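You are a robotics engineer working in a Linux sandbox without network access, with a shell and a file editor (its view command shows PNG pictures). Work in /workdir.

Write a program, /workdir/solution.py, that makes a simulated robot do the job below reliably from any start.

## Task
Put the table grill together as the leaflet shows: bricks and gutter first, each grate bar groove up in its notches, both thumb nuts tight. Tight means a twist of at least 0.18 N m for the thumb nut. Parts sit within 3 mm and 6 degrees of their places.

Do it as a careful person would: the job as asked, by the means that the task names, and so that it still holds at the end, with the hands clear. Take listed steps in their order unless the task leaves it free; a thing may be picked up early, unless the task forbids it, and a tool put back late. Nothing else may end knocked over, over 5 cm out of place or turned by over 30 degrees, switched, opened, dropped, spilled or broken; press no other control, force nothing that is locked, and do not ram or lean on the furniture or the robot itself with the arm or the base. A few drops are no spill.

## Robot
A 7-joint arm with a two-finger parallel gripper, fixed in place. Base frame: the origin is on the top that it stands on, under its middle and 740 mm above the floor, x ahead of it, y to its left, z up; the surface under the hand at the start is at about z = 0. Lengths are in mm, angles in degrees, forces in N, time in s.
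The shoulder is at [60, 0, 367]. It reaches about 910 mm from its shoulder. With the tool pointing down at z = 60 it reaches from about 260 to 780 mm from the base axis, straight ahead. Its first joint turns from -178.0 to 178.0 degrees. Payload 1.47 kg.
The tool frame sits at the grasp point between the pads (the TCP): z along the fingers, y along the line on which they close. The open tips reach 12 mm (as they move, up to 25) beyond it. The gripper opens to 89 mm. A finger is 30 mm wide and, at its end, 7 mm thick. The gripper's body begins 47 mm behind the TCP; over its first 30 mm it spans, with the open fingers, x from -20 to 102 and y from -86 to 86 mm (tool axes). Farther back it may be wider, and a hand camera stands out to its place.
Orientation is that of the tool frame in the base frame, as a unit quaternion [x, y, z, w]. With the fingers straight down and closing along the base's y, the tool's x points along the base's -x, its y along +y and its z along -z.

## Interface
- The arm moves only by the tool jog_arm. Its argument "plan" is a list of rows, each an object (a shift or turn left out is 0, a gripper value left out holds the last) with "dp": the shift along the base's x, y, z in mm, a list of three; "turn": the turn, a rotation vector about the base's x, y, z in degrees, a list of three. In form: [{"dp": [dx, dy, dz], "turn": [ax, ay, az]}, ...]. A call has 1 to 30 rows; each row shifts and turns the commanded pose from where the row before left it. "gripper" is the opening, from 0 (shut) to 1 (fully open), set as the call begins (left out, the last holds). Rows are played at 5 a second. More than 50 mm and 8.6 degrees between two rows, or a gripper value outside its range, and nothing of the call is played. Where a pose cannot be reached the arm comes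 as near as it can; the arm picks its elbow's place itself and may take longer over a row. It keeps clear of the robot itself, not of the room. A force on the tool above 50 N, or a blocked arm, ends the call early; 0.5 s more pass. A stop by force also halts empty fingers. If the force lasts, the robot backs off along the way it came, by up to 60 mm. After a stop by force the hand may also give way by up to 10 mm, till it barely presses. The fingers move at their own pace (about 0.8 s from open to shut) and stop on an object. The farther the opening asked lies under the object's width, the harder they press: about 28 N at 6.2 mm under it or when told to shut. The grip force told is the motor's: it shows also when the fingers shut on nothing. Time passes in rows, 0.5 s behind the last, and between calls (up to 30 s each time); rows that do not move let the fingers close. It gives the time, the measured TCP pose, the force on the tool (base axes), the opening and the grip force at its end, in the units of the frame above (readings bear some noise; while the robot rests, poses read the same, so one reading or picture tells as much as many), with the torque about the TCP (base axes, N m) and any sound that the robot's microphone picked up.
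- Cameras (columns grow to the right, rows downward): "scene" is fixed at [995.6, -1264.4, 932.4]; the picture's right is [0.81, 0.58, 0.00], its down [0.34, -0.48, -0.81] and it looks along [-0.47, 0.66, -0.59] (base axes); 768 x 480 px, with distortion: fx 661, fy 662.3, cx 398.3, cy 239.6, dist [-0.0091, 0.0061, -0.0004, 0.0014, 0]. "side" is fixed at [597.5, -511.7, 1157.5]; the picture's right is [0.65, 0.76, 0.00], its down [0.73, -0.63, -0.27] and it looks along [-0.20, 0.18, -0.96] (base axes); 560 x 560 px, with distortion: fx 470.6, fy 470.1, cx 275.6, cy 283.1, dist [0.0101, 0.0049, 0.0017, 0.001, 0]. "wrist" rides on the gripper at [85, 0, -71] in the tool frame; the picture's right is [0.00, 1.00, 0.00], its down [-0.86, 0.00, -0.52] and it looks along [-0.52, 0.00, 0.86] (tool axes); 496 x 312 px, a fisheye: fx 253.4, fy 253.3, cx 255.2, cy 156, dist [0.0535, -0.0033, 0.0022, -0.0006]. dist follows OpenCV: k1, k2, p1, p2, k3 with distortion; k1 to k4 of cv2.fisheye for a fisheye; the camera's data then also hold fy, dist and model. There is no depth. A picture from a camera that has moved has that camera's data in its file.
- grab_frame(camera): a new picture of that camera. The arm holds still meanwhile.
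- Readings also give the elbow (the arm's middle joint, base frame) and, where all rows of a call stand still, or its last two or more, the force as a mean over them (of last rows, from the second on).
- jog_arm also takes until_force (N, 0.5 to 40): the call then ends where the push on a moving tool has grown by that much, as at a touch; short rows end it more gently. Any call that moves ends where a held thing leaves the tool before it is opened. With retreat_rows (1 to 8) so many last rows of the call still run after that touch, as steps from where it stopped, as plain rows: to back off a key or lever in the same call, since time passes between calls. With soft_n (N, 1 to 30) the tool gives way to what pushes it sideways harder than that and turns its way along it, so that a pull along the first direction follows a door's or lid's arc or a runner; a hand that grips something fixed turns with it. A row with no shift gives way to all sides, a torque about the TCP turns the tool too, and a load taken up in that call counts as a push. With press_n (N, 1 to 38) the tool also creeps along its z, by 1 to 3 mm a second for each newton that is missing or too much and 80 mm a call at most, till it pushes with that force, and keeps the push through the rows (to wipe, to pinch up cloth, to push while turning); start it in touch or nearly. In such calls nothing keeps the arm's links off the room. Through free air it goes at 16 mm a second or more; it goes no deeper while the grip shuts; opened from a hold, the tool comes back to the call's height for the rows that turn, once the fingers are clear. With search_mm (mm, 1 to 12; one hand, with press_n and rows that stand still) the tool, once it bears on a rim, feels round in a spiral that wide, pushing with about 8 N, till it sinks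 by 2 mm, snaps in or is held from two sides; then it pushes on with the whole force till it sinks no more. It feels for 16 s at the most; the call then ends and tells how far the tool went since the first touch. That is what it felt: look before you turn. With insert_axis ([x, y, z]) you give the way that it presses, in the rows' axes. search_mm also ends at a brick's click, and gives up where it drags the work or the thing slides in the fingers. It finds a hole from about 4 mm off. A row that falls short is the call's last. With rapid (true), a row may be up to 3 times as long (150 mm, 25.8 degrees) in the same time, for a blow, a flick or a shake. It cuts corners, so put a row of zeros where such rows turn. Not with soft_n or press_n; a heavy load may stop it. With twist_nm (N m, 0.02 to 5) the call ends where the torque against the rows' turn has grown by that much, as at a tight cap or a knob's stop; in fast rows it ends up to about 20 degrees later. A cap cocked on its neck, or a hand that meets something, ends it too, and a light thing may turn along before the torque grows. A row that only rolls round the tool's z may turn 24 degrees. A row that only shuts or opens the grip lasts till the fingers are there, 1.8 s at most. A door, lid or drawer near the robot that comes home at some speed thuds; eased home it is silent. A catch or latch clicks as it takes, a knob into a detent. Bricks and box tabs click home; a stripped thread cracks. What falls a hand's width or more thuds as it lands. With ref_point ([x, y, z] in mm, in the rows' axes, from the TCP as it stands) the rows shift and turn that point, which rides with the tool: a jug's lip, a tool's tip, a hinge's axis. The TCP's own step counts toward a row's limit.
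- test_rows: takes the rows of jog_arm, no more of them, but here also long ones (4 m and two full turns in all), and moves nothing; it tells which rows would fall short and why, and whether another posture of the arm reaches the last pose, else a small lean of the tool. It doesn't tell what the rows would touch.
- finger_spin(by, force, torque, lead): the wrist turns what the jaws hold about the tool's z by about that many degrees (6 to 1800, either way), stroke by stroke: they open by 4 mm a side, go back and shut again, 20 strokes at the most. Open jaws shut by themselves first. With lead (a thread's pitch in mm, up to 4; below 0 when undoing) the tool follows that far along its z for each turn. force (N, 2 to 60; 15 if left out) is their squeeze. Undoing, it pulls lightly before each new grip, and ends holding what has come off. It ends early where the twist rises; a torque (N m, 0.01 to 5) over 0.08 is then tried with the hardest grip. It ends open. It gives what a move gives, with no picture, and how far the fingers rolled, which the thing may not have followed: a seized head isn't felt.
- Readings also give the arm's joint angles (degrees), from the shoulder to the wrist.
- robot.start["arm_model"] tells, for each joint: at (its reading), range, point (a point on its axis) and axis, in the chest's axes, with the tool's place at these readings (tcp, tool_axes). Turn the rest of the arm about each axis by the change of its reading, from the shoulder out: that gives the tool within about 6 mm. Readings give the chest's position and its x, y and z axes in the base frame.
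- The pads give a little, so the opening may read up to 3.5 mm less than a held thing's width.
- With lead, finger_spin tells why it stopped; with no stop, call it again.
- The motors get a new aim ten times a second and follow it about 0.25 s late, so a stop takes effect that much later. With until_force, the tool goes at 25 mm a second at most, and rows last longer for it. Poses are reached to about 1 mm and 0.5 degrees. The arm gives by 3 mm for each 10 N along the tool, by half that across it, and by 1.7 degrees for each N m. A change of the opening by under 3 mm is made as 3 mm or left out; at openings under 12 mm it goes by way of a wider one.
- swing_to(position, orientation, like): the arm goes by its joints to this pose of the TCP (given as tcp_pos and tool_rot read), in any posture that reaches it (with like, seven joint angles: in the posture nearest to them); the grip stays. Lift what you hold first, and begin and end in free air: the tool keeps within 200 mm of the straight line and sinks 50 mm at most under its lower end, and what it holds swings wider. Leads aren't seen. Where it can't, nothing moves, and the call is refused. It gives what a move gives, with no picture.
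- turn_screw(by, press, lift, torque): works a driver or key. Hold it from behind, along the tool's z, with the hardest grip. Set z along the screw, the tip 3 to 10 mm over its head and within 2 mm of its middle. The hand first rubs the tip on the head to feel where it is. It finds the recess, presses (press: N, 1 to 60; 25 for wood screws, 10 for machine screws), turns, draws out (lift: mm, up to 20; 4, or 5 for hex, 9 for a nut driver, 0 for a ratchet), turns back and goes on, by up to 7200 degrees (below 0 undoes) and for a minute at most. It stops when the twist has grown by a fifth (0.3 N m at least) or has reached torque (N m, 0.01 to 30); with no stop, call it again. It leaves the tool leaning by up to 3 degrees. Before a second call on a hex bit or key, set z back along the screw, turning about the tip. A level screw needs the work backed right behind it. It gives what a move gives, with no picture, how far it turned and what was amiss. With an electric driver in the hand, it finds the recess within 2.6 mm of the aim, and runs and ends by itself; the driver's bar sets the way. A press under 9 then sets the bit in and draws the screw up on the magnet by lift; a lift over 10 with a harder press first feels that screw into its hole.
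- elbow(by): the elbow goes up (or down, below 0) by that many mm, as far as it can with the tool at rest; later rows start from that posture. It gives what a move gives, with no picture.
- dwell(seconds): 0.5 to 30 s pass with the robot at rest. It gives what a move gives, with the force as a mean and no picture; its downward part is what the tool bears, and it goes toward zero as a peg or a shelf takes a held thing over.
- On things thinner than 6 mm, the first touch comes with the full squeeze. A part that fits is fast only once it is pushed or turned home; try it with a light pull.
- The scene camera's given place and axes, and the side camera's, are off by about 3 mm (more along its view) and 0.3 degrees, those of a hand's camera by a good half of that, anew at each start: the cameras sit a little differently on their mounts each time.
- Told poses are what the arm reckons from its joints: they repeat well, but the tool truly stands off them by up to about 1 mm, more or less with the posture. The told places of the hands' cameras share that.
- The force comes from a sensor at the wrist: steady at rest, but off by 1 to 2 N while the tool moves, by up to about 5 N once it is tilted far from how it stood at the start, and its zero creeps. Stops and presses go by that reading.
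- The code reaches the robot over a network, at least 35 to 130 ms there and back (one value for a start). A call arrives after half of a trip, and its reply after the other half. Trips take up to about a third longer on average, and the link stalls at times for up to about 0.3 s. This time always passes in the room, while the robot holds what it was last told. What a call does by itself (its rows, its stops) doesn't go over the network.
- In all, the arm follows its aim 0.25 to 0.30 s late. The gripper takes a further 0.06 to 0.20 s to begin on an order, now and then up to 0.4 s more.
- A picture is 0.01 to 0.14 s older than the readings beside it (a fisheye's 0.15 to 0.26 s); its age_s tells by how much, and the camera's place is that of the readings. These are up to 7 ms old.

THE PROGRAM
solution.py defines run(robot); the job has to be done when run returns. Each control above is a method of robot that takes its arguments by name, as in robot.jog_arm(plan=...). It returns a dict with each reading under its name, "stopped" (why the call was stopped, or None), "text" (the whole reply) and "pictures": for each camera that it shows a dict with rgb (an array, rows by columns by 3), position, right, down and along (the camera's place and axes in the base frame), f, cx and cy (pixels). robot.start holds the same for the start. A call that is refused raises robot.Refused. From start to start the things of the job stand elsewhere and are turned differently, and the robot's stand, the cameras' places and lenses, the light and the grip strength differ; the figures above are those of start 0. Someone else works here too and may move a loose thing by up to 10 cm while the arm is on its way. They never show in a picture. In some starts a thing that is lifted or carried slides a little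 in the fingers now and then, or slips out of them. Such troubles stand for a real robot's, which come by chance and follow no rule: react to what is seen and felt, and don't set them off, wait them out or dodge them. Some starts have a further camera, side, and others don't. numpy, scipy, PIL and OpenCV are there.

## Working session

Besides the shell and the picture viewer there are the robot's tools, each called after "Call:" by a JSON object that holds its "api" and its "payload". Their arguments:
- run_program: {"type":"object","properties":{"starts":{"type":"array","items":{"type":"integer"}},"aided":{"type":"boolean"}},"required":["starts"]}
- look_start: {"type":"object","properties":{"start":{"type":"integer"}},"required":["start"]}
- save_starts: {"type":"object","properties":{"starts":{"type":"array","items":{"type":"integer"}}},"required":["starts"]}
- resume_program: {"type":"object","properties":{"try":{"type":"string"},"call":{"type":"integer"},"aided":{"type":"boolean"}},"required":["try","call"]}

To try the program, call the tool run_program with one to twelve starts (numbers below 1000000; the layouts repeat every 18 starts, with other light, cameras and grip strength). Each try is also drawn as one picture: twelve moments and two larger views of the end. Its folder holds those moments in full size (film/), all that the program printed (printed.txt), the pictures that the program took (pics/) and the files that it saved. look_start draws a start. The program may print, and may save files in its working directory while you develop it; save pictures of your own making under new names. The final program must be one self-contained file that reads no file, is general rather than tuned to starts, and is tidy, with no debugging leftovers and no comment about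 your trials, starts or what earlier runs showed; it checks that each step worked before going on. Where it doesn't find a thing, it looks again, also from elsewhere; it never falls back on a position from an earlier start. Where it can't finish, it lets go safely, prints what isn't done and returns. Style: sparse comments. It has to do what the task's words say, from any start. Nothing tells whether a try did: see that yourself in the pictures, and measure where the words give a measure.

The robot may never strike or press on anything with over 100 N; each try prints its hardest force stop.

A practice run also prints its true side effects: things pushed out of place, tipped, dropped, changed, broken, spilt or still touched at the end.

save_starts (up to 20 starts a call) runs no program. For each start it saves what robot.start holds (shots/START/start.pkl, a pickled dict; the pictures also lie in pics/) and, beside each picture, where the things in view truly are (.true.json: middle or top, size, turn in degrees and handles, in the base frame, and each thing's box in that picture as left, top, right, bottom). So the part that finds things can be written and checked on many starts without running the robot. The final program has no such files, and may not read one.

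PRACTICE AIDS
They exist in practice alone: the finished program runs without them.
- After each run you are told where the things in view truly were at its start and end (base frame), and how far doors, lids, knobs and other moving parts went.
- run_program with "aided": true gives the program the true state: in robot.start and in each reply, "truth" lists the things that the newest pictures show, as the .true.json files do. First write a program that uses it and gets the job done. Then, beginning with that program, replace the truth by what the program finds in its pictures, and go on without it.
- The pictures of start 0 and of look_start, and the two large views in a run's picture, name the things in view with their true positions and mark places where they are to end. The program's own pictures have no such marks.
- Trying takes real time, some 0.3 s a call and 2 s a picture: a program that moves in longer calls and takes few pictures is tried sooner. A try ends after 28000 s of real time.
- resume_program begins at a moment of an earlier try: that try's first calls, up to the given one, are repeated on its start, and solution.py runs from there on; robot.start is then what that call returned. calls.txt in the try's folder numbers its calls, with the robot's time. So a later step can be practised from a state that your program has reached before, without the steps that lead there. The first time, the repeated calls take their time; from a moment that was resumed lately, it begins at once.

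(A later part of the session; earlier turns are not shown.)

```bash
cd /workdir; cat src/d_vision.py src/d_wfallen.py
```

```text
def hull(pixels):
    return cv2.convexHull(pixels.round().astype(np.int32))


class View:
    """A wrist picture. `camera` is the camera's pose, with the mount's correction."""

    def __init__(self, picture, tool, opening, correction):
        self.tool, self.hand = tool, hand(round(opening))
        self.image = (255 * (picture["rgb"] / 255) ** 0.7).astype(np.float32)
        self.focus, self.middle = np.array([picture["f"], picture["fy"]]), np.array([picture["cx"], picture["cy"]])
        self.bend = np.r_[picture["dist"][::-1], 1]
        axes = Rotation.from_matrix(np.c_[picture["right"], picture["down"], picture["along"]]).as_matrix()
        self.told = rigid(apply(tool, CAMERA_PLACE), axes)
        self.camera = self.told @ correction

    def project(self, points):
        local = apply(inv(self.camera), points)
        radius = np.hypot(local[..., :1], local[..., 1:2]) + 1e-9
        angle = np.arctan2(radius, local[..., 2:])
        return local[..., :2] / radius * angle * np.polyval(self.bend, angle ** 2) * self.focus + self.middle

    def sample(self, image, pixels, method=cv2.INTER_LINEAR):
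        return cv2.remap(image, pixels.astype(np.float32), None, method)

    def shows(self, points, things):
        """Which points lie in the picture, with neither the hand nor these (shape, pose) before them."""
        pixels = self.project(points)
        seen = ((pixels > 4) & (pixels < np.array(self.image.shape[1::-1]) - 5)).all(1)
        for shape, pose in [(self.hand, self.tool), *things]:
            local, eye = apply(inv(pose), points), apply(inv(pose), self.camera[:3, 3])
            near = np.flatnonzero(seen & blocked(local, eye, shape.bounds + (-2, 2)))
            seen[near] = ~blocked(local[near], eye, shape.core)
        return seen

    def clear(self):
        """The part of the picture that the fingers leave free."""
        mask = np.ones(self.image.shape[:2], np.float32)
        for box in self.hand.core:
            cv2.fillConvexPoly(mask, hull(self.project(apply(self.tool, list(itertools.product(*box))))), 0)
        return mask

    def traces(self, shape, pose, things, reach):
        """The visible edge points of a shape and how the picture changes across them."""
        points, along = apply(pose, shape.edges[:, :3]), shape.edges[:, 3:] @ pose[:3, :3].T
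        pixels = self.project(points)
        tangent = self.project(points + along) - pixels
        length = norm(tangent, axis=1)
        seen = self.shows(points, [(shape, pose), *things]) & (length * norm(points - self.camera[:3, 3], axis=1) > 90)
        if seen.sum() < 6:
            return None
        points, pixels, tangent = points[seen], pixels[seen], tangent[seen] / length[seen, None]
        normal = tangent[:, ::-1] * (-1, 1)
        offsets = np.arange(-reach - 1, reach + 1.1, 0.25)
        across = pixels[:, None] + offsets[:, None] * normal[:, None]
        profile = sum(self.sample(self.image, across + k * tangent[:, None], cv2.INTER_CUBIC) for k in (-1.2, 0, 1.2))
        slope = (profile[:, 4:] - profile[:, :-4]) / 3
        gain = np.stack([((self.project(points + step) - pixels) * normal).sum(1) for step in np.eye(3) / 10], 1) * 10
        return Traces(points, gain, offsets[2:-2], slope)


@dataclass
class Traces:
    points: np.ndarray
    gain: np.ndarray
    offsets: np.ndarray
    slope: np.ndarray

    @classmethod
    def joined(cls, several):
        if several := [each for each in several if each]:
            points, gain, slope = map(np.concatenate, zip(*((each.points, each.gain, each.slope) for each in several)))
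            return cls(points, gain, several[0].offsets, slope)
        return None

    def jacobian(self, pose):
        """Pixels across each edge for each mm and degree along the axes of the pose."""
        gain, points = self.gain @ pose[:3, :3], apply(inv(pose), self.points)
        return np.c_[gain, np.radians(np.cross(points, gain))]

    def nearest(self, reach):
        """Offset and weight of the best edge near each point. Bright areas spread a little in pictures."""
        strength, rows = norm(self.slope, axis=2), np.arange(len(self.slope))
        inner, offsets = strength[:, 1:-1], self.offsets[1:-1]
        merit = inner * (inner >= strength[:, :-2]) * (inner > strength[:, 2:]) * np.exp(-0.5 * (offsets / reach) ** 2)
        best = merit.argmax(1) + 1
        before, peak, after = (strength[rows, best + k] for k in (-1, 0, 1))
        offset = self.offsets[best] + 0.125 * (before - after) / np.minimum(before - 2 * peak + after, -1e-6)
        offset += 0.3 * np.sign(self.slope[rows, best].sum(1))
        return offset, (merit.max(1) > 0) * (peak > 7) * np.minimum(peak / 25, 1) ** 2


def refine(views, shape, pose, spread, things=(), axes=np.eye(4), credit=0):
    """Fits a shape's pose to the edges in the views.

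    `spread` tells how far it may shift and turn along `axes`, which are given in the shape's own frame.
    Returns the pose and the share of its edges that the picture shows: of the long ones or the ends, whichever is less.
    """
    change, prior = np.zeros(6), np.diag(1 / (np.array(spread) + 1e-4) ** 2)
    for reach in (3, 2.5, 2, 1.5, 1.2, 1.2):
        moved = pose @ axes @ from_vector(change)
        traces = Traces.joined(view.traces(shape, moved @ inv(axes), things, reach) for view in views)
        if not traces:
            return pose, credit / (credit + 1)
        jacobian, (offset, weight) = traces.jacobian(moved), traces.nearest(reach)
        step = np.zeros(6)
        for _ in range(3):
            trust = weight / (1 + ((offset - jacobian @ step) / (0.4 * reach)) ** 2)
            step = np.linalg.solve(jacobian.T * trust @ jacobian + prior, jacobian.T @ (trust * offset) - prior @ change)
        change += step
    matched = (weight > 0.2) & (np.abs(offset - jacobian @ step) < 1)
    telling = np.abs(traces.jacobian(moved @ inv(axes))[:, :2])
    share = min((matched @ telling + credit) / (telling.sum(0) + credit + 1))
    return pose @ axes @ from_vector(change) @ inv(axes), share


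def slide(view, shape, pose, things, reach=60):
    """The pose, shifted along its length to where the view shows the shape's long top edges begin and end."""
    half, side, top = shape.edges[:, :3].max(0)
    ridges = np.vstack([line((-half - reach, y, top), (half + reach, y, top), 1) for y in (-side, side)])
    traces = view.traces(shape.showing(ridges), pose, things, 1)
    if not traces:
        return pose
    x, strength = apply(inv(pose), traces.points)[:, 0], np.minimum(norm(traces.slope, axis=2).max(1) / 22, 1)
    shifts = np.arange(-reach, reach + 1)
    covered = np.abs(x - shifts[:, None]) < half
    usual = np.median(strength[covered[reach]]) if covered[reach].any() else 1
    return pose @ frame(shifts[np.argmax(covered @ (strength - usual / 2) - np.abs(shifts) / 100)])


def fit(view, kind, pose, things):
    """The pose of a part that lies about here, and the share of its edges that the view shows."""
    shape, shiny = kind.shape, kind.colour is silvery
    if shiny:
        shape = shape.showing(shape.edges[shape.edges[:, 2] > 8])  # the sides mirror the table
    pose, share = refine([view], shape, pose, (4, 4, 0, 0, 0, 0 if kind is NUT else 3), things)
    if shiny:
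        pose, share = refine([view], shape, slide(view, shape, pose, things), (1.5, 1, 0, 0, 0, 1), things)
    return pose, share


def calibrate(views, shape, pose):
    """Fits the correction of the camera's mount along with the pose of a shape that lies on the table."""
    spread = np.r_[10, 10, 0.3, 0.05, 0.05, 5, 2.5, 2.5, 2.5, 0.2, 0.2, 0.2]
    change, prior = np.zeros(12), np.diag(1 / spread ** 2)
    for reach in (5, 4, 3, 3, 2.5, 2, 1.5, 1.2, 1.2, 1.2):
        moved, rows = pose @ from_vector(change[:6]), []
        for view in views:
            view.camera = view.told @ from_vector(change[6:])
            traces = view.traces(shape, moved, (), reach)
            if traces:
                rows.append(np.c_[traces.jacobian(moved), -traces.jacobian(view.camera), *traces.nearest(reach)])
        jacobian, offset, weight = np.split(np.vstack(rows), (12, 13), axis=1)
        weighted = jacobian * weight / (1 + (offset / (0.4 * reach)) ** 2)
        change += np.linalg.solve(weighted.T @ jacobian + prior, weighted.T @ offset[:, 0] - prior @ change)
    return from_vector(change[6:]), pose @ from_vector(change[:6])


CELL = 2.0


def features(image, seen, colour):
    """Two layers of edge direction and one of the colour's match."""
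    image = cv2.GaussianBlur(image, None, 1)
    dx, dy = (cv2.Sobel(image, -1, *order) / 8 for order in ((1, 0), (0, 1)))
    cos, sin, energy = (dy * dy - dx * dx).sum(2), -2 * (dx * dy).sum(2), (dx * dx + dy * dy).sum(2)
    layers = np.dstack([cos / (energy + 30), sin / (energy + 30), colour(*cv2.split(image + 1))])
    layers *= cv2.erode(seen, np.ones((7, 7)))[..., None]
    return cv2.GaussianBlur(layers.astype(np.float32), None, 1)


def plan_view(view, centre, height, cells, colour):
    """The picture's features as a map of a level plane."""
    steps = np.arange(-2 * cells[0], 2 * cells[0] + 1) * CELL / 2, np.arange(-2 * cells[1], 2 * cells[1] + 1) * CELL / 2
    x, y = np.meshgrid(*steps)
    pixels = view.project(np.dstack([x + centre[0], y + centre[1], np.full_like(x, height)]))
    return features(view.sample(view.image, pixels), view.sample(view.clear, pixels), colour)[::2, ::2]


def stencil(shape, height, yaw, cells, tinted):
    """What plan_view shows of a shape's edges at one height, and of its top."""
    def mark(points, layer, values):
        spots = (apply(frame(yaw=yaw), points)[:, :2] / CELL + cells).round().astype(int)
        np.add.at(layers[..., layer], (spots[:, 1], spots[:, 0]), values)

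    layers = np.zeros((2 * cells[1] + 1, 2 * cells[0] + 1, 3), np.float32)
    edges = shape.edges[(np.abs(shape.edges[:, 2] - height) < 3) & (shape.edges[:, 5] == 0)]
    twice = 2 * (np.arctan2(edges[:, 4], edges[:, 3]) + np.radians(yaw))
    lengthwise = np.abs(edges[:, 3]) > 0.7
    weights = np.where(lengthwise, lengthwise.sum(), (~lengthwise).sum()) ** -0.6
    mark(edges[:, :3], 0, np.cos(twice) * weights / weights.sum())
    mark(edges[:, :3], 1, np.sin(twice) * weights / weights.sum())
    if tinted:
        inside, around = shape.cover
        mark(inside, 2, 1 / len(inside))
        mark(around, 2, -1 / len(around))
    return layers


def search(view, shape, heights, colour, least, guess, reach, swing):
    """Scores and level poses within reach (mm) and swing (degrees) of a guess where the view shows the shape, best first."""
    radius = norm(np.abs(shape.bounds[0, :2]).max(1))
    turns = int(swing * np.radians(radius) / (1.5 * CELL) + 0.5)
    yaws = heading(guess) + (np.linspace(-swing, swing, 2 * turns + 1) if turns else np.zeros(1))
    corners = np.vstack([apply(frame(yaw=yaw), shape.corners) for yaw in yaws])
    cells = (corners.max(0)[:2] / CELL).astype(int) + 8
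    margin = (np.broadcast_to(reach, 2) / CELL).astype(int)
    scores = 0
    for index, height in enumerate(heights):
        plan = plan_view(view, guess[:2, 3], guess[2, 3] + height, cells + margin, colour)
        scores += np.array([cv2.matchTemplate(plan, stencil(shape, height, yaw, cells, index == 0), cv2.TM_CCORR)
                            for yaw in yaws]) / len(heights)
    best, found = scores.max(0), []
    x, y = np.meshgrid(*(np.arange(-count, count + 1) * CELL for count in margin))
    spots = np.dstack([x, y, 0 * x]) + guess[:3, 3]
    while len(found) < 12 and best.max() > least:
        row, column = np.unravel_index(best.argmax(), best.shape)
        pose = frame(*spots[row, column], yaws[scores[:, row, column].argmax()])
        found.append((best.max(), pose))
        best[(np.abs(apply(inv(pose), spots)[..., :2]) < np.diff(shape.bounds[0, :2]).T - 1).all(2)] = -1
    return found


EDGES = np.array([pair for pair in itertools.combinations(range(8), 2) if pair[0] ^ pair[1] in (1, 2, 4)])


class Overview:
    """A view's features cast on a level plane, without the edges that the known things explain."""

    HEIGHT, CELLS = 40, np.array([190, 190])

    def __init__(self, view, centre, half, colour, things):
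        self.eye, self.centre, self.half = view.camera[:3, 3], centre, half
        self.layers = plan_view(view, centre, self.HEIGHT, self.CELLS, colour)
        self.layers[..., 2] -= cv2.GaussianBlur(self.layers[..., 2], None, self.half[1:].max() * 2 / CELL)
        known = np.zeros_like(self.layers)
        for shape, pose in things:
            if shape.edges is not None:
                points = apply(pose, shape.edges[:, :3])
                seen = view.shows(points, things)
                starts, ends = (self.cast(points + k * shape.edges[:, 3:] @ pose[:3, :3].T)[seen] for k in (-1.5, 1.5))
                for start, end in zip(starts, ends):
                    twice = complex(np.exp(2j * np.arctan2(*(end - start)[::-1])))
                    cv2.line(known, start.round().astype(int), end.round().astype(int), (twice.real, twice.imag, 0), 3)
        self.layers -= known * np.maximum((known * self.layers).sum(2, keepdims=True), 0)

    def cast(self, points):
        rays = points - self.eye
        spots = self.eye[:2] + rays[..., :2] * (self.HEIGHT - self.eye[2]) / np.minimum(rays[..., 2:], -20)
        return ((spots - self.centre) / CELL + self.CELLS).astype(np.float32)

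    def along(self, starts, ends, count):
        """The mean features along lines."""
        shares = ((np.arange(count) + 0.5) / count).astype(np.float32)
        return sum(cv2.remap(self.layers, starts + share * (ends - starts), None, cv2.INTER_LINEAR)
                   for share in shares) / count

    def support(self, poses):
        """How well the view shows the part's bounding box with its middle at each of these poses."""
        turns, middles = poses[:, :3, :3], poses[:, None, :3, 3]
        corners = self.cast(CORNERS * self.half @ turns.transpose(0, 2, 1) + middles)
        eye, faces = (self.eye - middles) @ turns, CORNERS[EDGES].sum(1) / 2
        seen = (eye * faces > self.half).any(2)
        score = 0
        for edges, count, weight in ((faces[:, 0] == 0, 8, 0.6), (faces[:, 0] != 0, 2, 0.4)):
            starts, ends = corners[:, EDGES[edges, 0]], corners[:, EDGES[edges, 1]]
            cos, sin, _ = self.along(starts, ends, count).transpose(2, 0, 1)
            x, y = (ends - starts).transpose(2, 0, 1)
            length = np.hypot(x, y) * seen[:, edges] + 1e-3
            match = (cos * (x * x - y * y) + 2 * sin * x * y) / (x * x + y * y + 1)
            score += weight * (match * length).sum(1) / length.sum(1)
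        inner = (corners + corners.reshape(-1, 2, 4, 2).mean(2).repeat(4, 1)) / 2
        return score + 0.7 * self.along(inner[:, :4], inner[:, 4:], 5)[..., 2].mean(1)


class Relief:
    """The heights of the known things around a spot, spread a little sideways."""

    CELLS = 200

    def __init__(self, centre, things):
        self.centre, heights = centre, np.zeros((2 * self.CELLS, 2 * self.CELLS), np.float32)
        boxes = [apply(pose, list(itertools.product(*box))) for shape, pose in things for box in shape.solid]
        for corners in sorted(boxes, key=lambda corners: corners[:, 2].max()):
            cv2.fillConvexPoly(heights, hull(self.cast(corners)), corners[:, 2].max())
        self.heights = cv2.dilate(heights, np.ones((7, 7)))

    def cast(self, points):
        return ((points[..., :2] - self.centre) / CELL + self.CELLS).astype(np.float32)

    def hover(self, poses, half):
        """For boxes with their middles at these poses, how far the less supported half is from resting on something."""
        count = int(half[0] / 12) + 1
        spine = np.array(list(itertools.product(np.linspace(-1, 1, 2 * count + 1), (-1, 1), (-1, 1)))) * half
        points = spine.astype(np.float32) @ poses[:, :3, :3].transpose(0, 2, 1) + poses[:, None, :3, 3]
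        gaps = points[..., 2] - cv2.remap(self.heights, self.cast(points), None, cv2.INTER_NEAREST)
        upended = np.abs(poses[:, 2, 0]) * half[0] > half[0] - half[1:].min()
        return np.where(upended, gaps.min(1), np.maximum(gaps[:, :-4 * count].min(1), gaps[:, 4 * count:].min(1)))


def contrast(views, shape, pose, things, least):
    """How clearly the views show the shape's edges, from 0 to 1; None if less than a share of them is in sight."""
    traces = Traces.joined(view.traces(shape, pose, things, 1.2) for view in views)
    if traces and len(traces.points) > least * len(shape.edges):
        offset, weight = traces.nearest(1.2)
        return np.mean(np.sqrt(weight) * np.exp(-offset ** 2))
    return None


def hollowness(views, kind, pose, things):
    """Above 0 if the views show the part's top darker in its hollows than at both rims; below 0 if it is flat."""
    _, width, height = kind.size
    y, x = np.meshgrid(np.linspace(-1, 1, 21) * (width / 2 + 1), kind.hollows)
    points, dips = apply(pose, np.dstack([x, y, np.full_like(x, height)])), []
    for view in views:
        _, aside, above = apply(inv(pose), view.camera[:3, 3])
        if above > abs(aside):
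            grey = view.sample(view.image, view.project(points)).sum(2)[view.shows(points[:, 10], things)] + 30
            dips.extend(np.minimum(grey[:, :6].max(1), grey[:, -6:].max(1)) / grey[:, 5:-5].min(1) - 1)
    return np.clip(10 * np.percentile(dips, 40) - 0.9, -0.5, 0.5) if dips else 0


class Sighting:
    """Finds a fallen part, in any attitude, in views from several sides of where it is guessed to be."""

    def __init__(self, views, kind, guess, things):
        self.views, self.kind, self.things = views, kind, things
        self.half = (kind.size - (0, 0, kind.teeth)) / 2
        self.middle = frame(z=self.half[2])
        self.guess, self.spot = guess @ self.middle, kind.middle(guess)[:2]
        self.overviews = [Overview(view, self.spot, self.half, kind.colour, things) for view in views]
        self.relief = Relief(self.spot, things)
        self.random = np.random.default_rng(0)

    def scatter(self, count):
        """Random poses for the part's middle."""
        chance = np.array([np.exp(-size[2] / 25) for _, size in self.kind.lies])
        lies = np.array([lie[:3, :3].T for lie, _ in self.kind.lies])
        leaning, random = self.random.random(count) < 0.6, self.random
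        angles = np.c_[random.uniform(-180, 180, count), random.normal(0, 18, (count, 2)) * leaning[:, None]]
        turns = Rotation.from_euler("ZYX", angles, degrees=True).as_matrix() @ random.choice(lies, count, p=chance / chance.sum())
        heights = np.abs(turns[:, 2]) @ self.half + 100 * random.random(count) ** 2
        return rigid(np.c_[self.spot + random.normal(0, 55, (count, 2)), heights], turns)

    def beneath(self, count):
        """Random poses for the part's middle if it has come straight down."""
        changes = self.random.normal(size=(count, 6)) * (5, 5, 0, 0, 2, 3)
        changes[:, 3] = self.random.uniform(-180, 180, count) * (self.random.random(count) < 0.5)
        poses = self.guess @ from_vector(changes * (1, 1, 1, 0, 1, 1)) @ from_vector(changes * (0, 0, 0, 1, 0, 0))
        poses[:, 2, 3] -= self.relief.hover(poses, self.half) + self.random.uniform(-3, 20, count)
        return poses

    def oddity(self, poses):
        """The penalty for poses of the middle in which the part would sink into the table or hang in the air."""
        sunk = np.abs(poses[:, 2, :3]) @ self.half - poses[:, 2, 3]
        return np.maximum(sunk - 1.5, 0) / 20 + 0.3 * ramp(self.relief.hover(poses, self.half), 5, 17)

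    def support(self, poses):
        return np.mean([overview.support(poses) for overview in self.overviews], 0) - self.oddity(poses)

    def leaders(self, poses, scores, count):
        """The best poses that differ from one another, and their scores."""
        order = np.argsort(-scores)
        axes = poses[order, :3, 0] * np.sign(poses[order, :1, 0])
        cells = np.c_[poses[order, :3, 3] / 12, axes * self.half[0] / 12].round()
        chosen = order[np.sort(np.unique(cells, axis=0, return_index=True)[1])[:count]]
        return poses[chosen], scores[chosen]

    def discover(self):
        """Scores and poses, clear of the known things, where the views show the part; best first."""
        half = self.half
        spread = np.r_[half[0] / 8 + 2, 4, 4, np.degrees(4 / half[1:].max()), np.full(2, np.degrees(6 / half[0]))]
        batches = (draw(20000) for draw in [self.beneath] + 9 * [self.scatter])
        poses, scores = map(np.concatenate, zip(*(self.leaders(batch, self.support(batch), 100) for batch in batches)))
        for count in (1000, 500, 300, 200, 150, 100, 60, 40, 30, 20, 20, 20):
            poses, _ = self.leaders(poses, scores, count)
            tries = 12000 // len(poses)
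            steps = self.random.normal(size=(len(poses), tries, 6)) * spread * np.linspace(0, 1.2, tries)[:, None]
            tried = poses[:, None] @ from_vector(steps.reshape(-1, 6)).reshape(-1, tries, 4, 4)
            scores = self.support(tried.reshape(-1, 4, 4)).reshape(-1, tries)
            poses, scores = tried[np.arange(len(tried)), scores.argmax(1)], scores.max(1)
        found = []
        for pose, score in zip(*self.leaders(poses, scores, 10)):
            if (self.overlap(pose @ inv(self.middle)) < 5 and
                    all(norm((pose - other)[:3, 3]) > 15 or abs(pose[:3, 0] @ other[:3, 0]) < 0.95 for _, other in found)):
                found.append((score, pose))
        return [(score, pose @ inv(self.middle)) for score, pose in found]

    def overlap(self, pose):
        return -min(gap(self.kind.shape, pose, *thing, 0) for thing in self.things)

    def contrast(self, pose, edges):
        return contrast(self.views, self.kind.shape.showing(edges), pose, self.things, 0.33)

    def snap(self, pose):
        """Fits the part by its upper edges, as its sides may mirror the table. Returns the pose and its clarity."""
        shape, lever = self.kind.shape, np.maximum(self.half[[1, 0, 0]], 15)
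        edges = shape.edges[(shape.edges[:, :3] - self.middle[:3, 3])[:, 1:] @ pose[2, 1:3] > -3.5]
        spread = np.r_[4, 3, 3, np.degrees(3 / lever)]
        pose, _ = refine(self.views, shape.showing(edges), pose, spread, self.things, self.middle)
        on_teeth = self.kind.teeth / 60 * ramp(tilt(pose), 100, 120)
        double = any(other is shape and abs(at[:3, 0] @ pose[:3, 0]) > 0.99
                     and (np.abs(apply(inv(at), self.kind.middle(pose))[:2]) < (self.half[0], 20)).all()
                     for other, at in self.things)
        doubt = self.oddity((pose @ self.middle)[None])[0] + on_teeth + 0.2 * double
        return pose, (self.contrast(pose, edges) or 0) - doubt

    def merit(self, pose, clarity):
        """The clarity of a fit, with what speaks for or against its side being up."""
        kind = self.kind
        marks, blanks = (None if edges is None else self.contrast(pose, edges) for edges in (kind.marks, kind.blanks))
        clarity += 0.15 if marks is None else marks - (0.4 if blanks is None else blanks)
        return clarity + (hollowness(self.views, kind, pose, self.things) if kind.hollows else 0)

    def settle(self, guess):
        """The pose that fits best from this guess, rolled as the part's marks tell, and its clarity."""
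        kind = self.kind
        best, _ = max((self.snap(kind.rolled(guess, angle)) for angle in range(0, 360, 30)), key=lambda fit: fit[1])
        rolls = sorted((kind.rolled(best, angle) for angle in range(0, 360, 90)), key=tilt)
        if kind.teeth:
            rolls = [kind.rolled(best, angle) @ frame(x) for angle in (0, 180) for x in range(-42, 43, 6)]
        return max(map(self.snap, rolls[:2] if kind.reversible else rolls), key=lambda fit: self.merit(*fit))

    def result(self):
        """The part's pose; None if the views don't show it."""
        fits = [(score, *self.settle(pose)) for score, pose in self.discover()[:3]]
        fits = [fit for fit in fits if self.overlap(fit[1]) < 6]
        score, pose, clarity = max(fits, key=lambda fit: fit[0] + 2 * fit[2], default=(0, None, 0))
        return pose if clarity > 0.6 and score + clarity > max(self.kind.merit - 0.55, 1.05) else None


class NutSighting:
    """Finds a fallen nut by its brass outline and its dark hole."""

    AROUND = circle(0, 0, 1, 16)[:, :2]

    def __init__(self, views, kind, guess, things):
        self.views, self.kind, self.things, self.guess, self.spot = views, kind, things, guess, guess[:2, 3]
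        self.layers = [np.dstack([self.brass(view), view.image[..., 1]]) for view in views]
        self.relief = Relief(self.spot, things)
        self.random = np.random.default_rng(0)

    def brass(self, view):
        """Where the picture shows brass, other than a nut that is known."""
        tint = brassy(*cv2.split(view.image + 1)) * view.clear
        for shape, pose in self.things:
            if shape is self.kind.shape:
                cv2.fillConvexPoly(tint, hull(view.project(apply(pose, shape.corners))), 0)
        return tint

    def spots(self):
        """The places where the views agree best on a round patch of brass."""
        steps, tints = np.arange(-270, 271, 3), []
        places = np.stack(np.meshgrid(*(self.spot[:, None] + steps), range(7, 125, 3)), -1).reshape(len(steps), -1, 3)
        for view, layers in zip(self.views, self.layers):
            patches = cv2.GaussianBlur(layers[..., 0], None, 5) - cv2.GaussianBlur(layers[..., 0], None, 16)
            tints.append(view.sample(patches, view.project(places)))
        hover = places[..., 2] - cv2.remap(self.relief.heights, self.relief.cast(places), None, cv2.INTER_NEAREST)
        scores = np.mean(tints, 0) + np.sort(tints, 0)[-2] - ramp(hover, 15, 25)
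        for _ in range(8):
            yield (place := places.reshape(-1, 3)[scores.argmax()])
            scores[norm((places - place) * (1, 1, 0.5), axis=2) < 13] = -1

    def likeness(self, middles, axes):
        scores, middles, axes = [], middles[:, None], axes[:, None]
        for view, layers in zip(self.views, self.layers):
            rays = unit(view.camera[:3, 3] - middles)
            side, facing = unit(np.cross(rays, axes)), (rays * axes).sum(2, keepdims=True)
            outward, flat = (self.AROUND[:, :1] * side + self.AROUND[:, 1:] * np.cross(normal, side) for normal in (rays, axes))
            along = (outward * axes).sum(2, keepdims=True)
            rim = middles + 13 * unit(outward - along * axes) + 6 * np.sign(along) * axes
            hole = middles + np.where(facing > 0, 6, -10) * axes
            inside, outside, centre, face = (view.sample(layers, view.project(points)).mean(1) for points in (
                rim - 1.5 * outward, rim + 2.5 * outward, hole + 1.5 * flat, hole + 5.5 * flat))
            darkness = np.clip(2 * (face - centre)[:, 1] / (face[:, 1] + 30), -0.3, 1) * face[:, 0]
            scores.append((inside - outside)[:, 0] + 0.6 * darkness)
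        return np.mean(scores, 0)

    def settle(self, place):
        """The score and the pose of the disc's middle that fit best about a place, with either face as its top."""
        middles, axes = place[None], np.array([[0, 0, 1]])
        for spread in (4, 3, 2, 1.5, 1, 0.6, 0.3):
            middles, axes = (np.repeat(each, 1500 // len(each), 0) for each in (middles, axes))
            middles = middles + self.random.normal(0, spread, middles.shape)
            axes = unit(axes + self.random.normal(0, spread ** 2 / 25 + 0.04, axes.shape))
            scores = self.likeness(middles, axes)
            best = np.argsort(-scores)[:30]
            middles, axes = middles[best], axes[best]
        x, y, z = axes[0]
        return scores.max(), frame(*middles[0], *np.degrees([np.arctan2(y, x), np.arccos(z)]))

    def snap(self, middle):
        """Fits the nut by its rims. Returns its pose, with x the way it leans, and how well that fits."""
        pose, centre = middle @ frame(z=-10), frame(z=10)
        edges = np.vstack([self.kind.shape.edges, self.kind.marks])
        rims = self.kind.shape.showing(edges[(edges[:, 2] - 10) * pose[2, 2] > -4.5])  # its sides mirror the table
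        for _ in range(2):
            pose, _ = refine(self.views, rims, pose, (3, 3, 3, 8, 8, 0), self.things, centre)
        pose = pose @ frame(yaw=np.degrees(np.arctan2(-pose[2, 1], -pose[2, 0])))
        return pose, contrast(self.views, rims, pose, self.things, 0.15) or 0

    def result(self):
        """The nut's pose; None if the views don't show it. One that has been laid down keeps its side."""
        fits = [(score, middle) for score, middle in map(self.settle, self.spots())
                if all(distance(apply(inv(pose), middle[None, :3, 3]), shape.solid)[0] > 2 for shape, pose in self.things)]
        score, middle = max(fits, key=lambda fit: fit[0], default=(0, None))
        if score < 0.7:
            return None
        uprightness = 0.3 * self.guess[2, 2] * (self.guess[2, 3] < 30) - 0.06
        fits = (self.snap(guess @ frame(pitch=flip)) for guess in (middle, frame(*middle[:3, 3])) for flip in (0, 180))
        return max(fits, key=lambda fit: fit[1] + uprightness * fit[0][2, 2])[0]
```

```bash
cd /workdir; sed -n 1,380p src/e_job.py
```

```text
CARRY_HEIGHT = 155
HEADROOM = 305  # how far to the left of the firebox the raised wrist is clear of the fireplace
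ATTEMPTS = 15
FIRST_LOOKS = ((290, -330, 0), (420, -120, 0), (250, -520, -90))
# Camera places (x and y from the firebox, yaw, pitch), what tends to lie there, and how much doubt that allows.
LOOKOUTS = (
    ((260, -90, 0, 20), (BRICK, NUT), 0),
    ((260, 190, 0, 20), (NUT, HANDLE, BRICK), 0),
    ((175, 290, 0, 10), (RAIL, GUTTER, SHIELD, HANDLE), 0),
    ((80, 390, 90, 10), (RAIL, GUTTER, SHIELD, HANDLE), 0),
    ((80, -320, -90, 20), (BAR,), 0.27),
)
FURTHER_LOOKOUTS = ((260, 290, 0, 20), (130, 350, 90, 10), (150, 230, 0, 10), (170, 0, 0, 10), (260, -120, 0, 20),
                    (170, -300, -90, 20), (0, -340, -90, 20))
# Places in the firebox's frame where a fallen part can be laid down: before it, and for a rail across its rim.
BENCH = [frame(x, y, 0, yaw) for x in range(-200, 206, 25) for y in (-170, -205, -240) for yaw in range(0, 360, 30)]
RIM = [frame(side * 44, 31, 100, yaw - side * 31) for side in (-1, 1) for yaw in (0, 180)]
# Where to try a part that catches: a spiral, drawn out along the fingers' pads, with small turns.
NUDGES = [frame(*0.36 * k ** 0.55 * np.array([1.3 * np.cos(2.4 * k), 0.75 * np.sin(2.4 * k)]),
                yaw=min(0.04 * k, 0.45) * np.sin(1.7 * k)) for k in range(2, 52)]
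SAG = 4.5  # how far a part may slide down in the fingers
TWIST = 0.26  # N m, with a margin over the 0.18 that count as tight


class Workplace:
    """What is known of the things on the table, and the looks that tell it."""

    def __init__(self, robot):
        self.arm = Arm(robot)
        self.correction = np.eye(4)
        self.box = None
        self.area = None
        self.parts, self.racks, self.misses = [], [], []

    def things(self, *but, box=None):
        """The known (shape, pose) on the table."""
        box = self.box if box is None else box
        parts = [(part.kind.shape, part.pose if part.seat is None else box @ part.seat)
                 for part in self.parts if part not in but]
        return [(FIREBOX, box), *parts, (ROBOT_FOOT, np.eye(4))]

    def loose(self, kind):
        return [part for part in self.parts if part.kind is kind and part.seat is None]

    def vacant(self, kind):
        return [seat for seat in kind.seats if not any(part.seat is seat for part in self.parts)]

    def missing(self, kind):
        return len(kind.seats) - sum(part.kind is kind for part in self.parts)

    def miss(self, part, means):
        """Notes that the part has not been moved by this pose of the tool or this shift."""
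        self.misses.append((part.kind.middle(part.pose), means))
        return False

    def missed(self, kind, pose):
        """How often the hand has failed to move a part from this pose."""
        return sum(norm(middle - kind.middle(pose)) < 4 for middle, _ in self.misses)

    def clearance(self, shape, pose, part, limit=5):
        """How near a shape comes to things other than the part, up to the limit."""
        near = [thing for thing in self.things(part) + self.racks if norm(thing[1][:2, 3] - pose[:2, 3]) < 350]
        return min([gap(shape, pose, *thing, limit) for thing in near], default=limit)

    def insets(self, pose, corners):
        """How far these corners lie within each side of the area of the job's things."""
        points = apply(pose, corners)[:, :2]
        return np.r_[points.min(0) - self.area[:, 0], self.area[:, 1] - points.max(0)]

    def strays(self, part, pose):
        """Whether the part would leave that area by moving to this pose, or get farther out."""
        now, then = (self.insets(each, part.kind.shape.corners) for each in (part.pose, pose))
        return (then < np.minimum(now - 1, -15)).any()

    def overhang(self, tool, opening):
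        """The cost of reaching out beyond the job's things, where furniture may stand."""
        points = apply(tool, hand(opening).skin[::8])[:, :2]
        return max(0, (self.area[:, 0] - 50 - points).max(), (points - self.area[:, 1] - (150, 40)).max()) / 5

    def aloft(self, tool, rise=0.0):
        """The tool's pose, raised: clear of the robot's foot, and with the wrist leaning in from the table's end."""
        x, y, z = tool[:3, 3]
        _, aside, up = apply(tool, WRIST) - (x, y, z)
        allowed = np.arcsin(np.clip((self.box[1, 3] + HEADROOM - y) / np.hypot(aside, up), -0.5, 1))
        lean = frame(roll=max(0, np.degrees(np.arctan2(aside, up) - allowed)))
        return rigid((max(x, 305) if abs(y) < 190 else x, y, z + rise), (lean @ tool)[:3, :3])

    def look(self, pose=None):
        if pose is not None:
            self.arm.swing(pose)
        self.arm.wait()
        return View(self.arm.picture(), self.arm.pose, self.arm.width, self.correction)

    def viewpoint(self, camera, target):
        """A pose of the tool that has the camera in this place and the target in the picture, if there is one."""
        for turn in sorted(range(-150, 181, 30), key=abs):
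            yaw = heading(self.arm.aim) + turn
            ahead, _, up = apply(frame(yaw=-yaw), target - camera)
            pitch = 20 + np.degrees(np.arctan2(ahead, -up))
            tool = downward(*camera, yaw, pitch) @ inv(frame(*CAMERA_PLACE))
            if (-5 < pitch < 45 and norm(tool[:2, 3]) > 290 and np.allclose(self.aloft(tool), tool)
                    and self.overhang(tool, 12) < 2 and self.arm.posture(tool) is not None):
                return tool
        return None

    def look_around(self, kind, pose):
        """Views from up to three sides of a part that may lie about here."""
        middle, views = kind.middle(pose), []
        height = max(300, apply(pose, kind.shape.corners)[:, 2].max() + 150)
        self.arm.grip(12)
        for across in (-115, 115, 0, -190, 190, -55, 55, -250, 250):
            cameras = (apply(frame(*middle[:2], height, heading(pose)), (along, across, 0)) for along in (0, -90, 90))
            tools = (self.viewpoint(camera, middle) for camera in cameras)
            if len(views) < 3 and (tool := next((tool for tool in tools if tool is not None), None)) is not None:
                with contextlib.suppress(Barred):
                    views.append(self.look(tool))
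        return views

    def find_firebox(self):
        for swing, (x, y, yaw) in itertools.product((30, 180), FIRST_LOOKS):
            view = self.look(downward(x, y, 250, yaw))
            for _, pose in search(view, FIREBOX, (100, 76, 35), dark, 0.25, frame(x, y, 0, 90), 120, swing)[:1]:
                turned = [downward(*(pose[:2, 3] + 35 * np.array(corner)), 250, yaw)
                          for corner, yaw in (((1, -1), 90), ((1, 1), -90), ((1, 0), 180))]
                views = [view] + [self.look(tool) for tool in turned]
                correction, self.box = calibrate(views, FIREBOX, pose)
                if all(refine([each], FIREBOX, self.box, (1, 1, 0, 0, 0, 0.5))[1] > 0.5 for each in views):
                    self.correction = correction
                    self.arm.keep_out = FIREPLACE + self.box[:3, 3:]
                    return
        raise Trouble("the firebox was not found")

    def fit_firebox(self, view, guess, spread):
        return refine([view], FIREBOX_TOP, guess, (spread, spread, 0, 0, 0, spread / 2), self.things(box=guess)[1:])

    def refind_firebox(self, part):
        """Looks at the whole firebox, with the part in hand, in case that it has been moved."""
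        for ahead in (0, 70, -50):
            view = self.look(downward(*self.box[:2, 3], 270, heading(self.arm.aim)) @ frame(ahead))
            part.pose = view.tool @ part.held
            guesses = [guess for reach, swing in ((20, 8), (110, 25))
                       for _, guess in search(view, FIREBOX_TOP, (100, 76), dark, 0, self.box, reach, swing)[:1]]
            pose, share = max((self.fit_firebox(view, guess, 4) for guess in (self.box, *guesses)), key=lambda fit: fit[1])
            if share > 0.5:
                self.box = pose if norm(difference(self.box, pose)) > 2 else self.box
                return
        raise Trouble("the firebox is not where it was")

    def detect(self, view, kind, guess, reach, swing, things, allowance=0.0):
        """The level poses about the guess, clear of the things, where the view shows a part of the kind; best first."""
        swing, least = 0 if kind is NUT else swing, kind.merit - allowance
        solids, candidates, found = things + self.racks * (kind.rest == 0), [], []
        for score, pose in search(view, kind.shape, kind.levels, kind.colour, least - 1, guess, reach, swing):
            if any(gap(kind.shape, pose, *thing) < -3 for thing in solids):
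                continue
            pose, share = fit(view, kind, pose, things)
            if score + share > least and share > 0.5 - allowance and self.missed(kind, pose) < 3:
                candidates.append((score + share, pose))
        for _, pose in sorted(candidates, key=lambda candidate: -candidate[0]):
            if all(gap(kind.shape, pose, *thing) > -1 for thing in things + [(kind.shape, other) for other in found]):
                found.append(pose)
        return found

    def survey(self, *kinds):
        """Looks for the missing parts of these kinds: where they tend to lie, there again from aside, elsewhere."""
        aside = [(np.add(place, (-40, -30, 0, 0)), likely, max(doubt, 0.15)) for place, likely, doubt in LOOKOUTS]
        further = [(place, LEAFLET_ORDER, 0) for place in FURTHER_LOOKOUTS]
        for (x, y, yaw, pitch), likely, allowance in (*LOOKOUTS, *aside, *further):
            wanted = [kind for kind in likely if kind in kinds and self.missing(kind)]
            camera = downward(*(self.box[:2, 3] + (x, y)), 305, yaw, pitch)
            tool = camera @ inv(frame(*CAMERA_PLACE))
            if not wanted or self.arm.posture(tool) is None:
                continue
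            view = self.look(tool)
            for kind in wanted:
                guess = frame(*apply(camera, (-150, 0, 250))[:2], kind.rest, 90 * (kind is BAR))
                swing = 90 if kind in (BRICK, HANDLE) or likely is LEAFLET_ORDER else 30
                found = self.detect(view, kind, guess, 230, swing, self.things(), allowance)
                self.parts += [Part(kind, pose) for pose in found[:self.missing(kind)]]

    def sight(self, part):
        """Looks for a fallen part about its pose. False if it isn't seen."""
        views = self.look_around(part.kind, part.pose)
        if len(views) < 2:
            return False
        sighting = NutSighting if part.kind is NUT else Sighting
        pose = sighting(views, part.kind, part.pose, self.things(part) + self.racks).result()
        if pose is not None:
            part.pose = part.kind.grounded(pose)
        return pose is not None

    def locate(self, part):
        """Finds a fallen part, searching ever farther around. False if it isn't found."""
        kind, last = part.kind, part.pose
        around = [shift(length, bearing) @ last for length in (130, 260) for bearing in range(0, 360, 60)]
        for guess in [last] + [pose for pose in around if self.insets(pose, CORNERS).min() > -28]:
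            part.pose = guess
            if self.sight(part) and (norm(kind.middle(part.pose)[:2] - kind.middle(guess)[:2]) < 25
                                     and abs(part.pose[:3, 0] @ guess[:3, 0]) > 0.9 or self.sight(part)):
                return True
        return False

    def prepare(self):
        self.find_firebox()
        self.survey(*LEAFLET_ORDER)
        for rack, kinds in ((RAIL_RACK, (RAIL, SHIELD)), (BAR_RACK, (BAR,))):
            if poses := [part.pose for part in self.parts if part.kind in kinds]:
                self.racks.append((rack, frame(*np.mean(poses, 0)[:2, 3], 0, heading(poses[0]))))
        points = np.vstack([apply(pose, shape.skin) for shape, pose in self.things()[:-1]])
        self.area = np.c_[points.min(0), points.max(0)][:2]


@dataclass
class Plan:
    """How to move a part: by which grip, from which of its equal poses, and to which pose in the firebox's frame."""

    grip: Grip
    take: np.ndarray
    goal: np.ndarray


class Planner(Workplace):
    """Chooses grips and poses that keep the hand clear of things."""

    def above(self, tool, kind, pose):
        """The tool's pose for carrying a part over this pose."""
        heights = apply(pose, kind.shape.corners)[:, 2]
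        return self.aloft(tool, max(CARRY_HEIGHT - heights.min(), heights.max() + 75 - tool[2, 3]))

    def vantage(self, tool, kind, pose):
        """The tool's pose, moved on until the camera stands beyond the near end of the part."""
        beyond = apply(inv(tool) @ pose, kind.shape.corners)[:, 0].max() + 5 - CAMERA_PLACE[0]
        further = tool @ frame(max(beyond, 0))
        return tool if self.arm.posture(further) is None else further

    def posture_above(self, tool, kind, pose):
        """The arm's posture above this pose of the tool; None unless both are in reach with the wrist clear."""
        joints = self.arm.posture(tool)
        if joints is None or any(distance(apply(inv(at), self.arm.spine(joints)), shape.bounds).min() < 65
                                 for shape, at in self.things()):
            return None
        return self.arm.posture(self.above(tool, kind, pose))

    def room(self, tool, opening, part, margin=-np.inf):
        """The cost of having the hand here, by how near it comes to things; infinite if nearer than the margin."""
        if tilt(tool) < 113 or hand(opening).bottom(tool) < 0.3:
            return np.inf
        least = self.clearance(hand(opening), tool, part)
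        return np.inf if least < margin else 5 - least + 4 * max(0, 1.5 - least) + self.overhang(tool, opening)

    def blindness(self, tool):
        """The cost of placing with the camera turned away from the firebox's middle."""
        return norm(apply(inv(self.box) @ tool, CAMERA_PLACE)[:2] * (1, 0.5)) / 100

    def brink(self, tool, grip, kind):
        """The cost of standing a tall part where it could topple off the table, most likely along the pads."""
        reach = max(np.ptp(apply(tool @ grip.held, kind.shape.corners)[:, 2]) - 90, 0)
        return max(0, -self.insets(frame(*tool[:3, 3], heading(tool)), CORNERS * (reach, 0.6 * reach, 0)).min()) / 5

    def takes(self, part, poses, grips):
        """The costs, grips and poses for taking the part, given the equal poses in which it lies; best first."""
        margin, options = max(1.2 - 0.7 * self.missed(part.kind, poses[0]), -1), []
        for grip, take in itertools.product(grips, poses):
            tool, usual = take @ grip.pose, grip in part.kind.grips
            cost = grip.cost + self.room(tool, grip.opening, part, -np.inf if usual else margin)
            if not usual and cost < np.inf:
                cost += 8 * sum(norm(difference(tool, miss)) < 10 for _, miss in self.misses)
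                if np.inf in (self.room(tool, grip.width, part, margin),
                              self.room(tool @ frame(z=-20), grip.opening, part, margin)):
                    continue
            options.append((cost, grip, take))
        return sorted(options, key=lambda option: option[0])

    def can_take(self, part, pose, grips):
        return any(cost < 14 and self.posture_above(take @ grip.pose, part.kind, take) is not None
                   for cost, grip, take in self.takes(part, part.kind.twins(pose), grips))

    def plan(self, part, grips, poses, goals, limit=np.inf, suits=lambda pose: True):
        """The cheapest way to bring the part to one of the goals for its grip, if any is cheaper than the limit."""
        @functools.cache
        def gives(grip):
            tools = [(self.box @ goal @ inv(grip.held), goal) for goal in goals(grip)]
            options = [(self.room(tool, grip.release, part) + self.blindness(tool) + self.brink(tool, grip, part.kind),
                        tool, goal) for tool, goal in tools]
            return sorted(options, key=lambda option: option[0])

        def travel(start, end):
            way = (self.arm.forward(joints)[0] for joints in np.linspace(start, end, 7)[1:-1])
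            return abs(end[6] - start[6]) / 200 + max(self.overhang(tool, 40) for tool in way) / 2

        best = None
        for cost, grip, take in self.takes(part, poses, grips):
            if cost >= limit or (start := self.posture_above(take @ grip.pose, part.kind, take)) is None:
                continue
            cost += travel(self.arm.joints, start)
            for more, tool, goal in gives(grip):
                if cost + more >= limit or (end := self.posture_above(tool, part.kind, self.box @ goal)) is None:
                    continue
                more += travel(start, end)
                if cost + more < limit and suits(self.box @ goal):
                    limit, best = cost + more, Plan(grip, take, goal)
        return best

    def plan_seating(self, part, seat, grips, limit=np.inf):
        return self.plan(part, grips, part.kind.twins(part.pose), lambda grip: part.kind.twins(seat), limit)

    def plan_transfer(self, part, grips, stance, later):
        """A way to rest the part on the bench, with a grip's lie in this stance, so that `later` grips can take it."""
        @functools.cache
        def places(lie):
            resting = stance @ inv(np.frombuffer(lie).reshape(4, 4))
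            goals = (spot @ raised(resting, -shape.bottom(resting)) for spot in (RIM if kind is RAIL else BENCH))
            return [goal for goal in goals if (kind is RAIL or self.insets(self.box @ goal, shape.corners).min() > -10)
                    and is_new(self.box @ goal)
                    and all(self.clearance(shape, raised(self.box @ goal, z), part, 13) > 12 for z in (13, 35, 60))]

        def is_new(pose):
            return max(distance(apply(inv(part.pose) @ pose, shape.corners), shape.bounds)) > 10

        kind, shape = part.kind, part.kind.shape
        poses = kind.twins(part.pose) if kind is NUT else [part.pose]
        poses += [kind.rolled(pose, 180) for pose in poses if kind.reversible]
        return self.plan(part, grips, poses, lambda grip: places(grip.lie.tobytes()), 30,
                         lambda pose: self.can_take(part, pose, later))

    def headroom(self, part, pose):
        """How near the part would come to things if lifted straight up from this pose."""
        lie, (length, width, height) = part.kind.topside(pose)
        top = pose @ lie @ frame(z=height)
        points = np.vstack([apply(inv(top) @ at, shape.skin) for shape, at in self.things(part)])
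        points = points[points[:, 2] > 10]
        shadows = points - np.outer(points[:, 2] / max(top[2, 2], 0.2), top[2, :3])
        outside = (np.abs(shadows[:, :2]) - (length / 2, width / 2)).max(1)
        return min(outside.min(initial=5),
                   *(self.clearance(part.kind.shape, raised(pose, rise), part) for rise in range(15, 120, 15)))

    def is_free(self, part, pose, grips):
        """Whether the part could be taken by one of these grips and lifted straight up from this pose."""
        return self.headroom(part, pose) > 4 and any(
            self.clearance(hand(grip.opening), twin @ grip.pose, part) > 1.5
            and self.posture_above(twin @ grip.pose, part.kind, twin) is not None
            for grip in grips for twin in (part.kind.twins(pose) if grip.lie is None else [pose]))

    def plan_tug(self, part):
        """The grip, the tool's pose and the shift by which a part that lies flat can be drawn free, if any."""
        kind, options = part.kind, []
        pose = kind.rolled(part.pose, 180) if kind is NUT and tilt(part.pose) > 90 else part.pose
        if kind.tugs and tilt(pose) < 1:
            poses, tugs, grips = kind.twins(pose), kind.tugs, kind.grips
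        else:
            poses, tugs, grips = [pose], kind.grips_from_above(pose, 1), kind.grips_from_above(pose, 1, 2)
        for cost, grip, take in self.takes(part, poses, tugs):
            before = take @ grip.pose @ frame(z=-35)
            if cost < np.inf and len(options) < 30 and self.posture_above(before, kind, take) is not None:
                options.append((cost + self.room(before, grip.opening, part), grip, take @ grip.pose))
        for _, grip, tool in sorted(options, key=lambda option: option[0])[:4]:
            for length, bearing in itertools.product(range(20, 141, 20), range(0, 360, 30)):
                way = [shift(each, bearing) for each in range(10, length + 11, 10)]
                if (not self.strays(part, way[-1] @ part.pose)
                        and all(self.is_free(part, step @ pose, grips) for step in way[-2:])
                        and all(self.clearance(kind.shape, step @ part.pose, part) > 2
                                and self.clearance(hand(grip.opening), step @ tool, part) > 0 for step in way)):
                    return grip, tool, way[-1]
        return None

    def plan_shove(self, part):
        """The pose of the shut hand on top of a fallen part and the shift that gives room to grip it, if any."""
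        def presses():
            shares = (0, -0.2, 0.2, -0.4, 0.4, -0.46, 0.46)
            for pitch, share, yaw in itertools.product((0, 25), shares, range(0, 360, 90)):
                touch = part.pose @ lie @ frame(share * length, 0, height)
                tool = downward(*touch[:3, 3], heading(touch) + yaw, pitch) @ frame(13 * (pitch > 0), 0, -tips(0))
                if self.room(tool, 0, part, 1) < 20 and self.posture_above(tool, kind, part.pose) is not None:
                    yield tool

        kind, shape, options = part.kind, part.kind.shape, []
        lie, (length, _, height) = kind.topside(part.pose)
        grips = kind.grips_from_above(part.pose, 90, 2)
```

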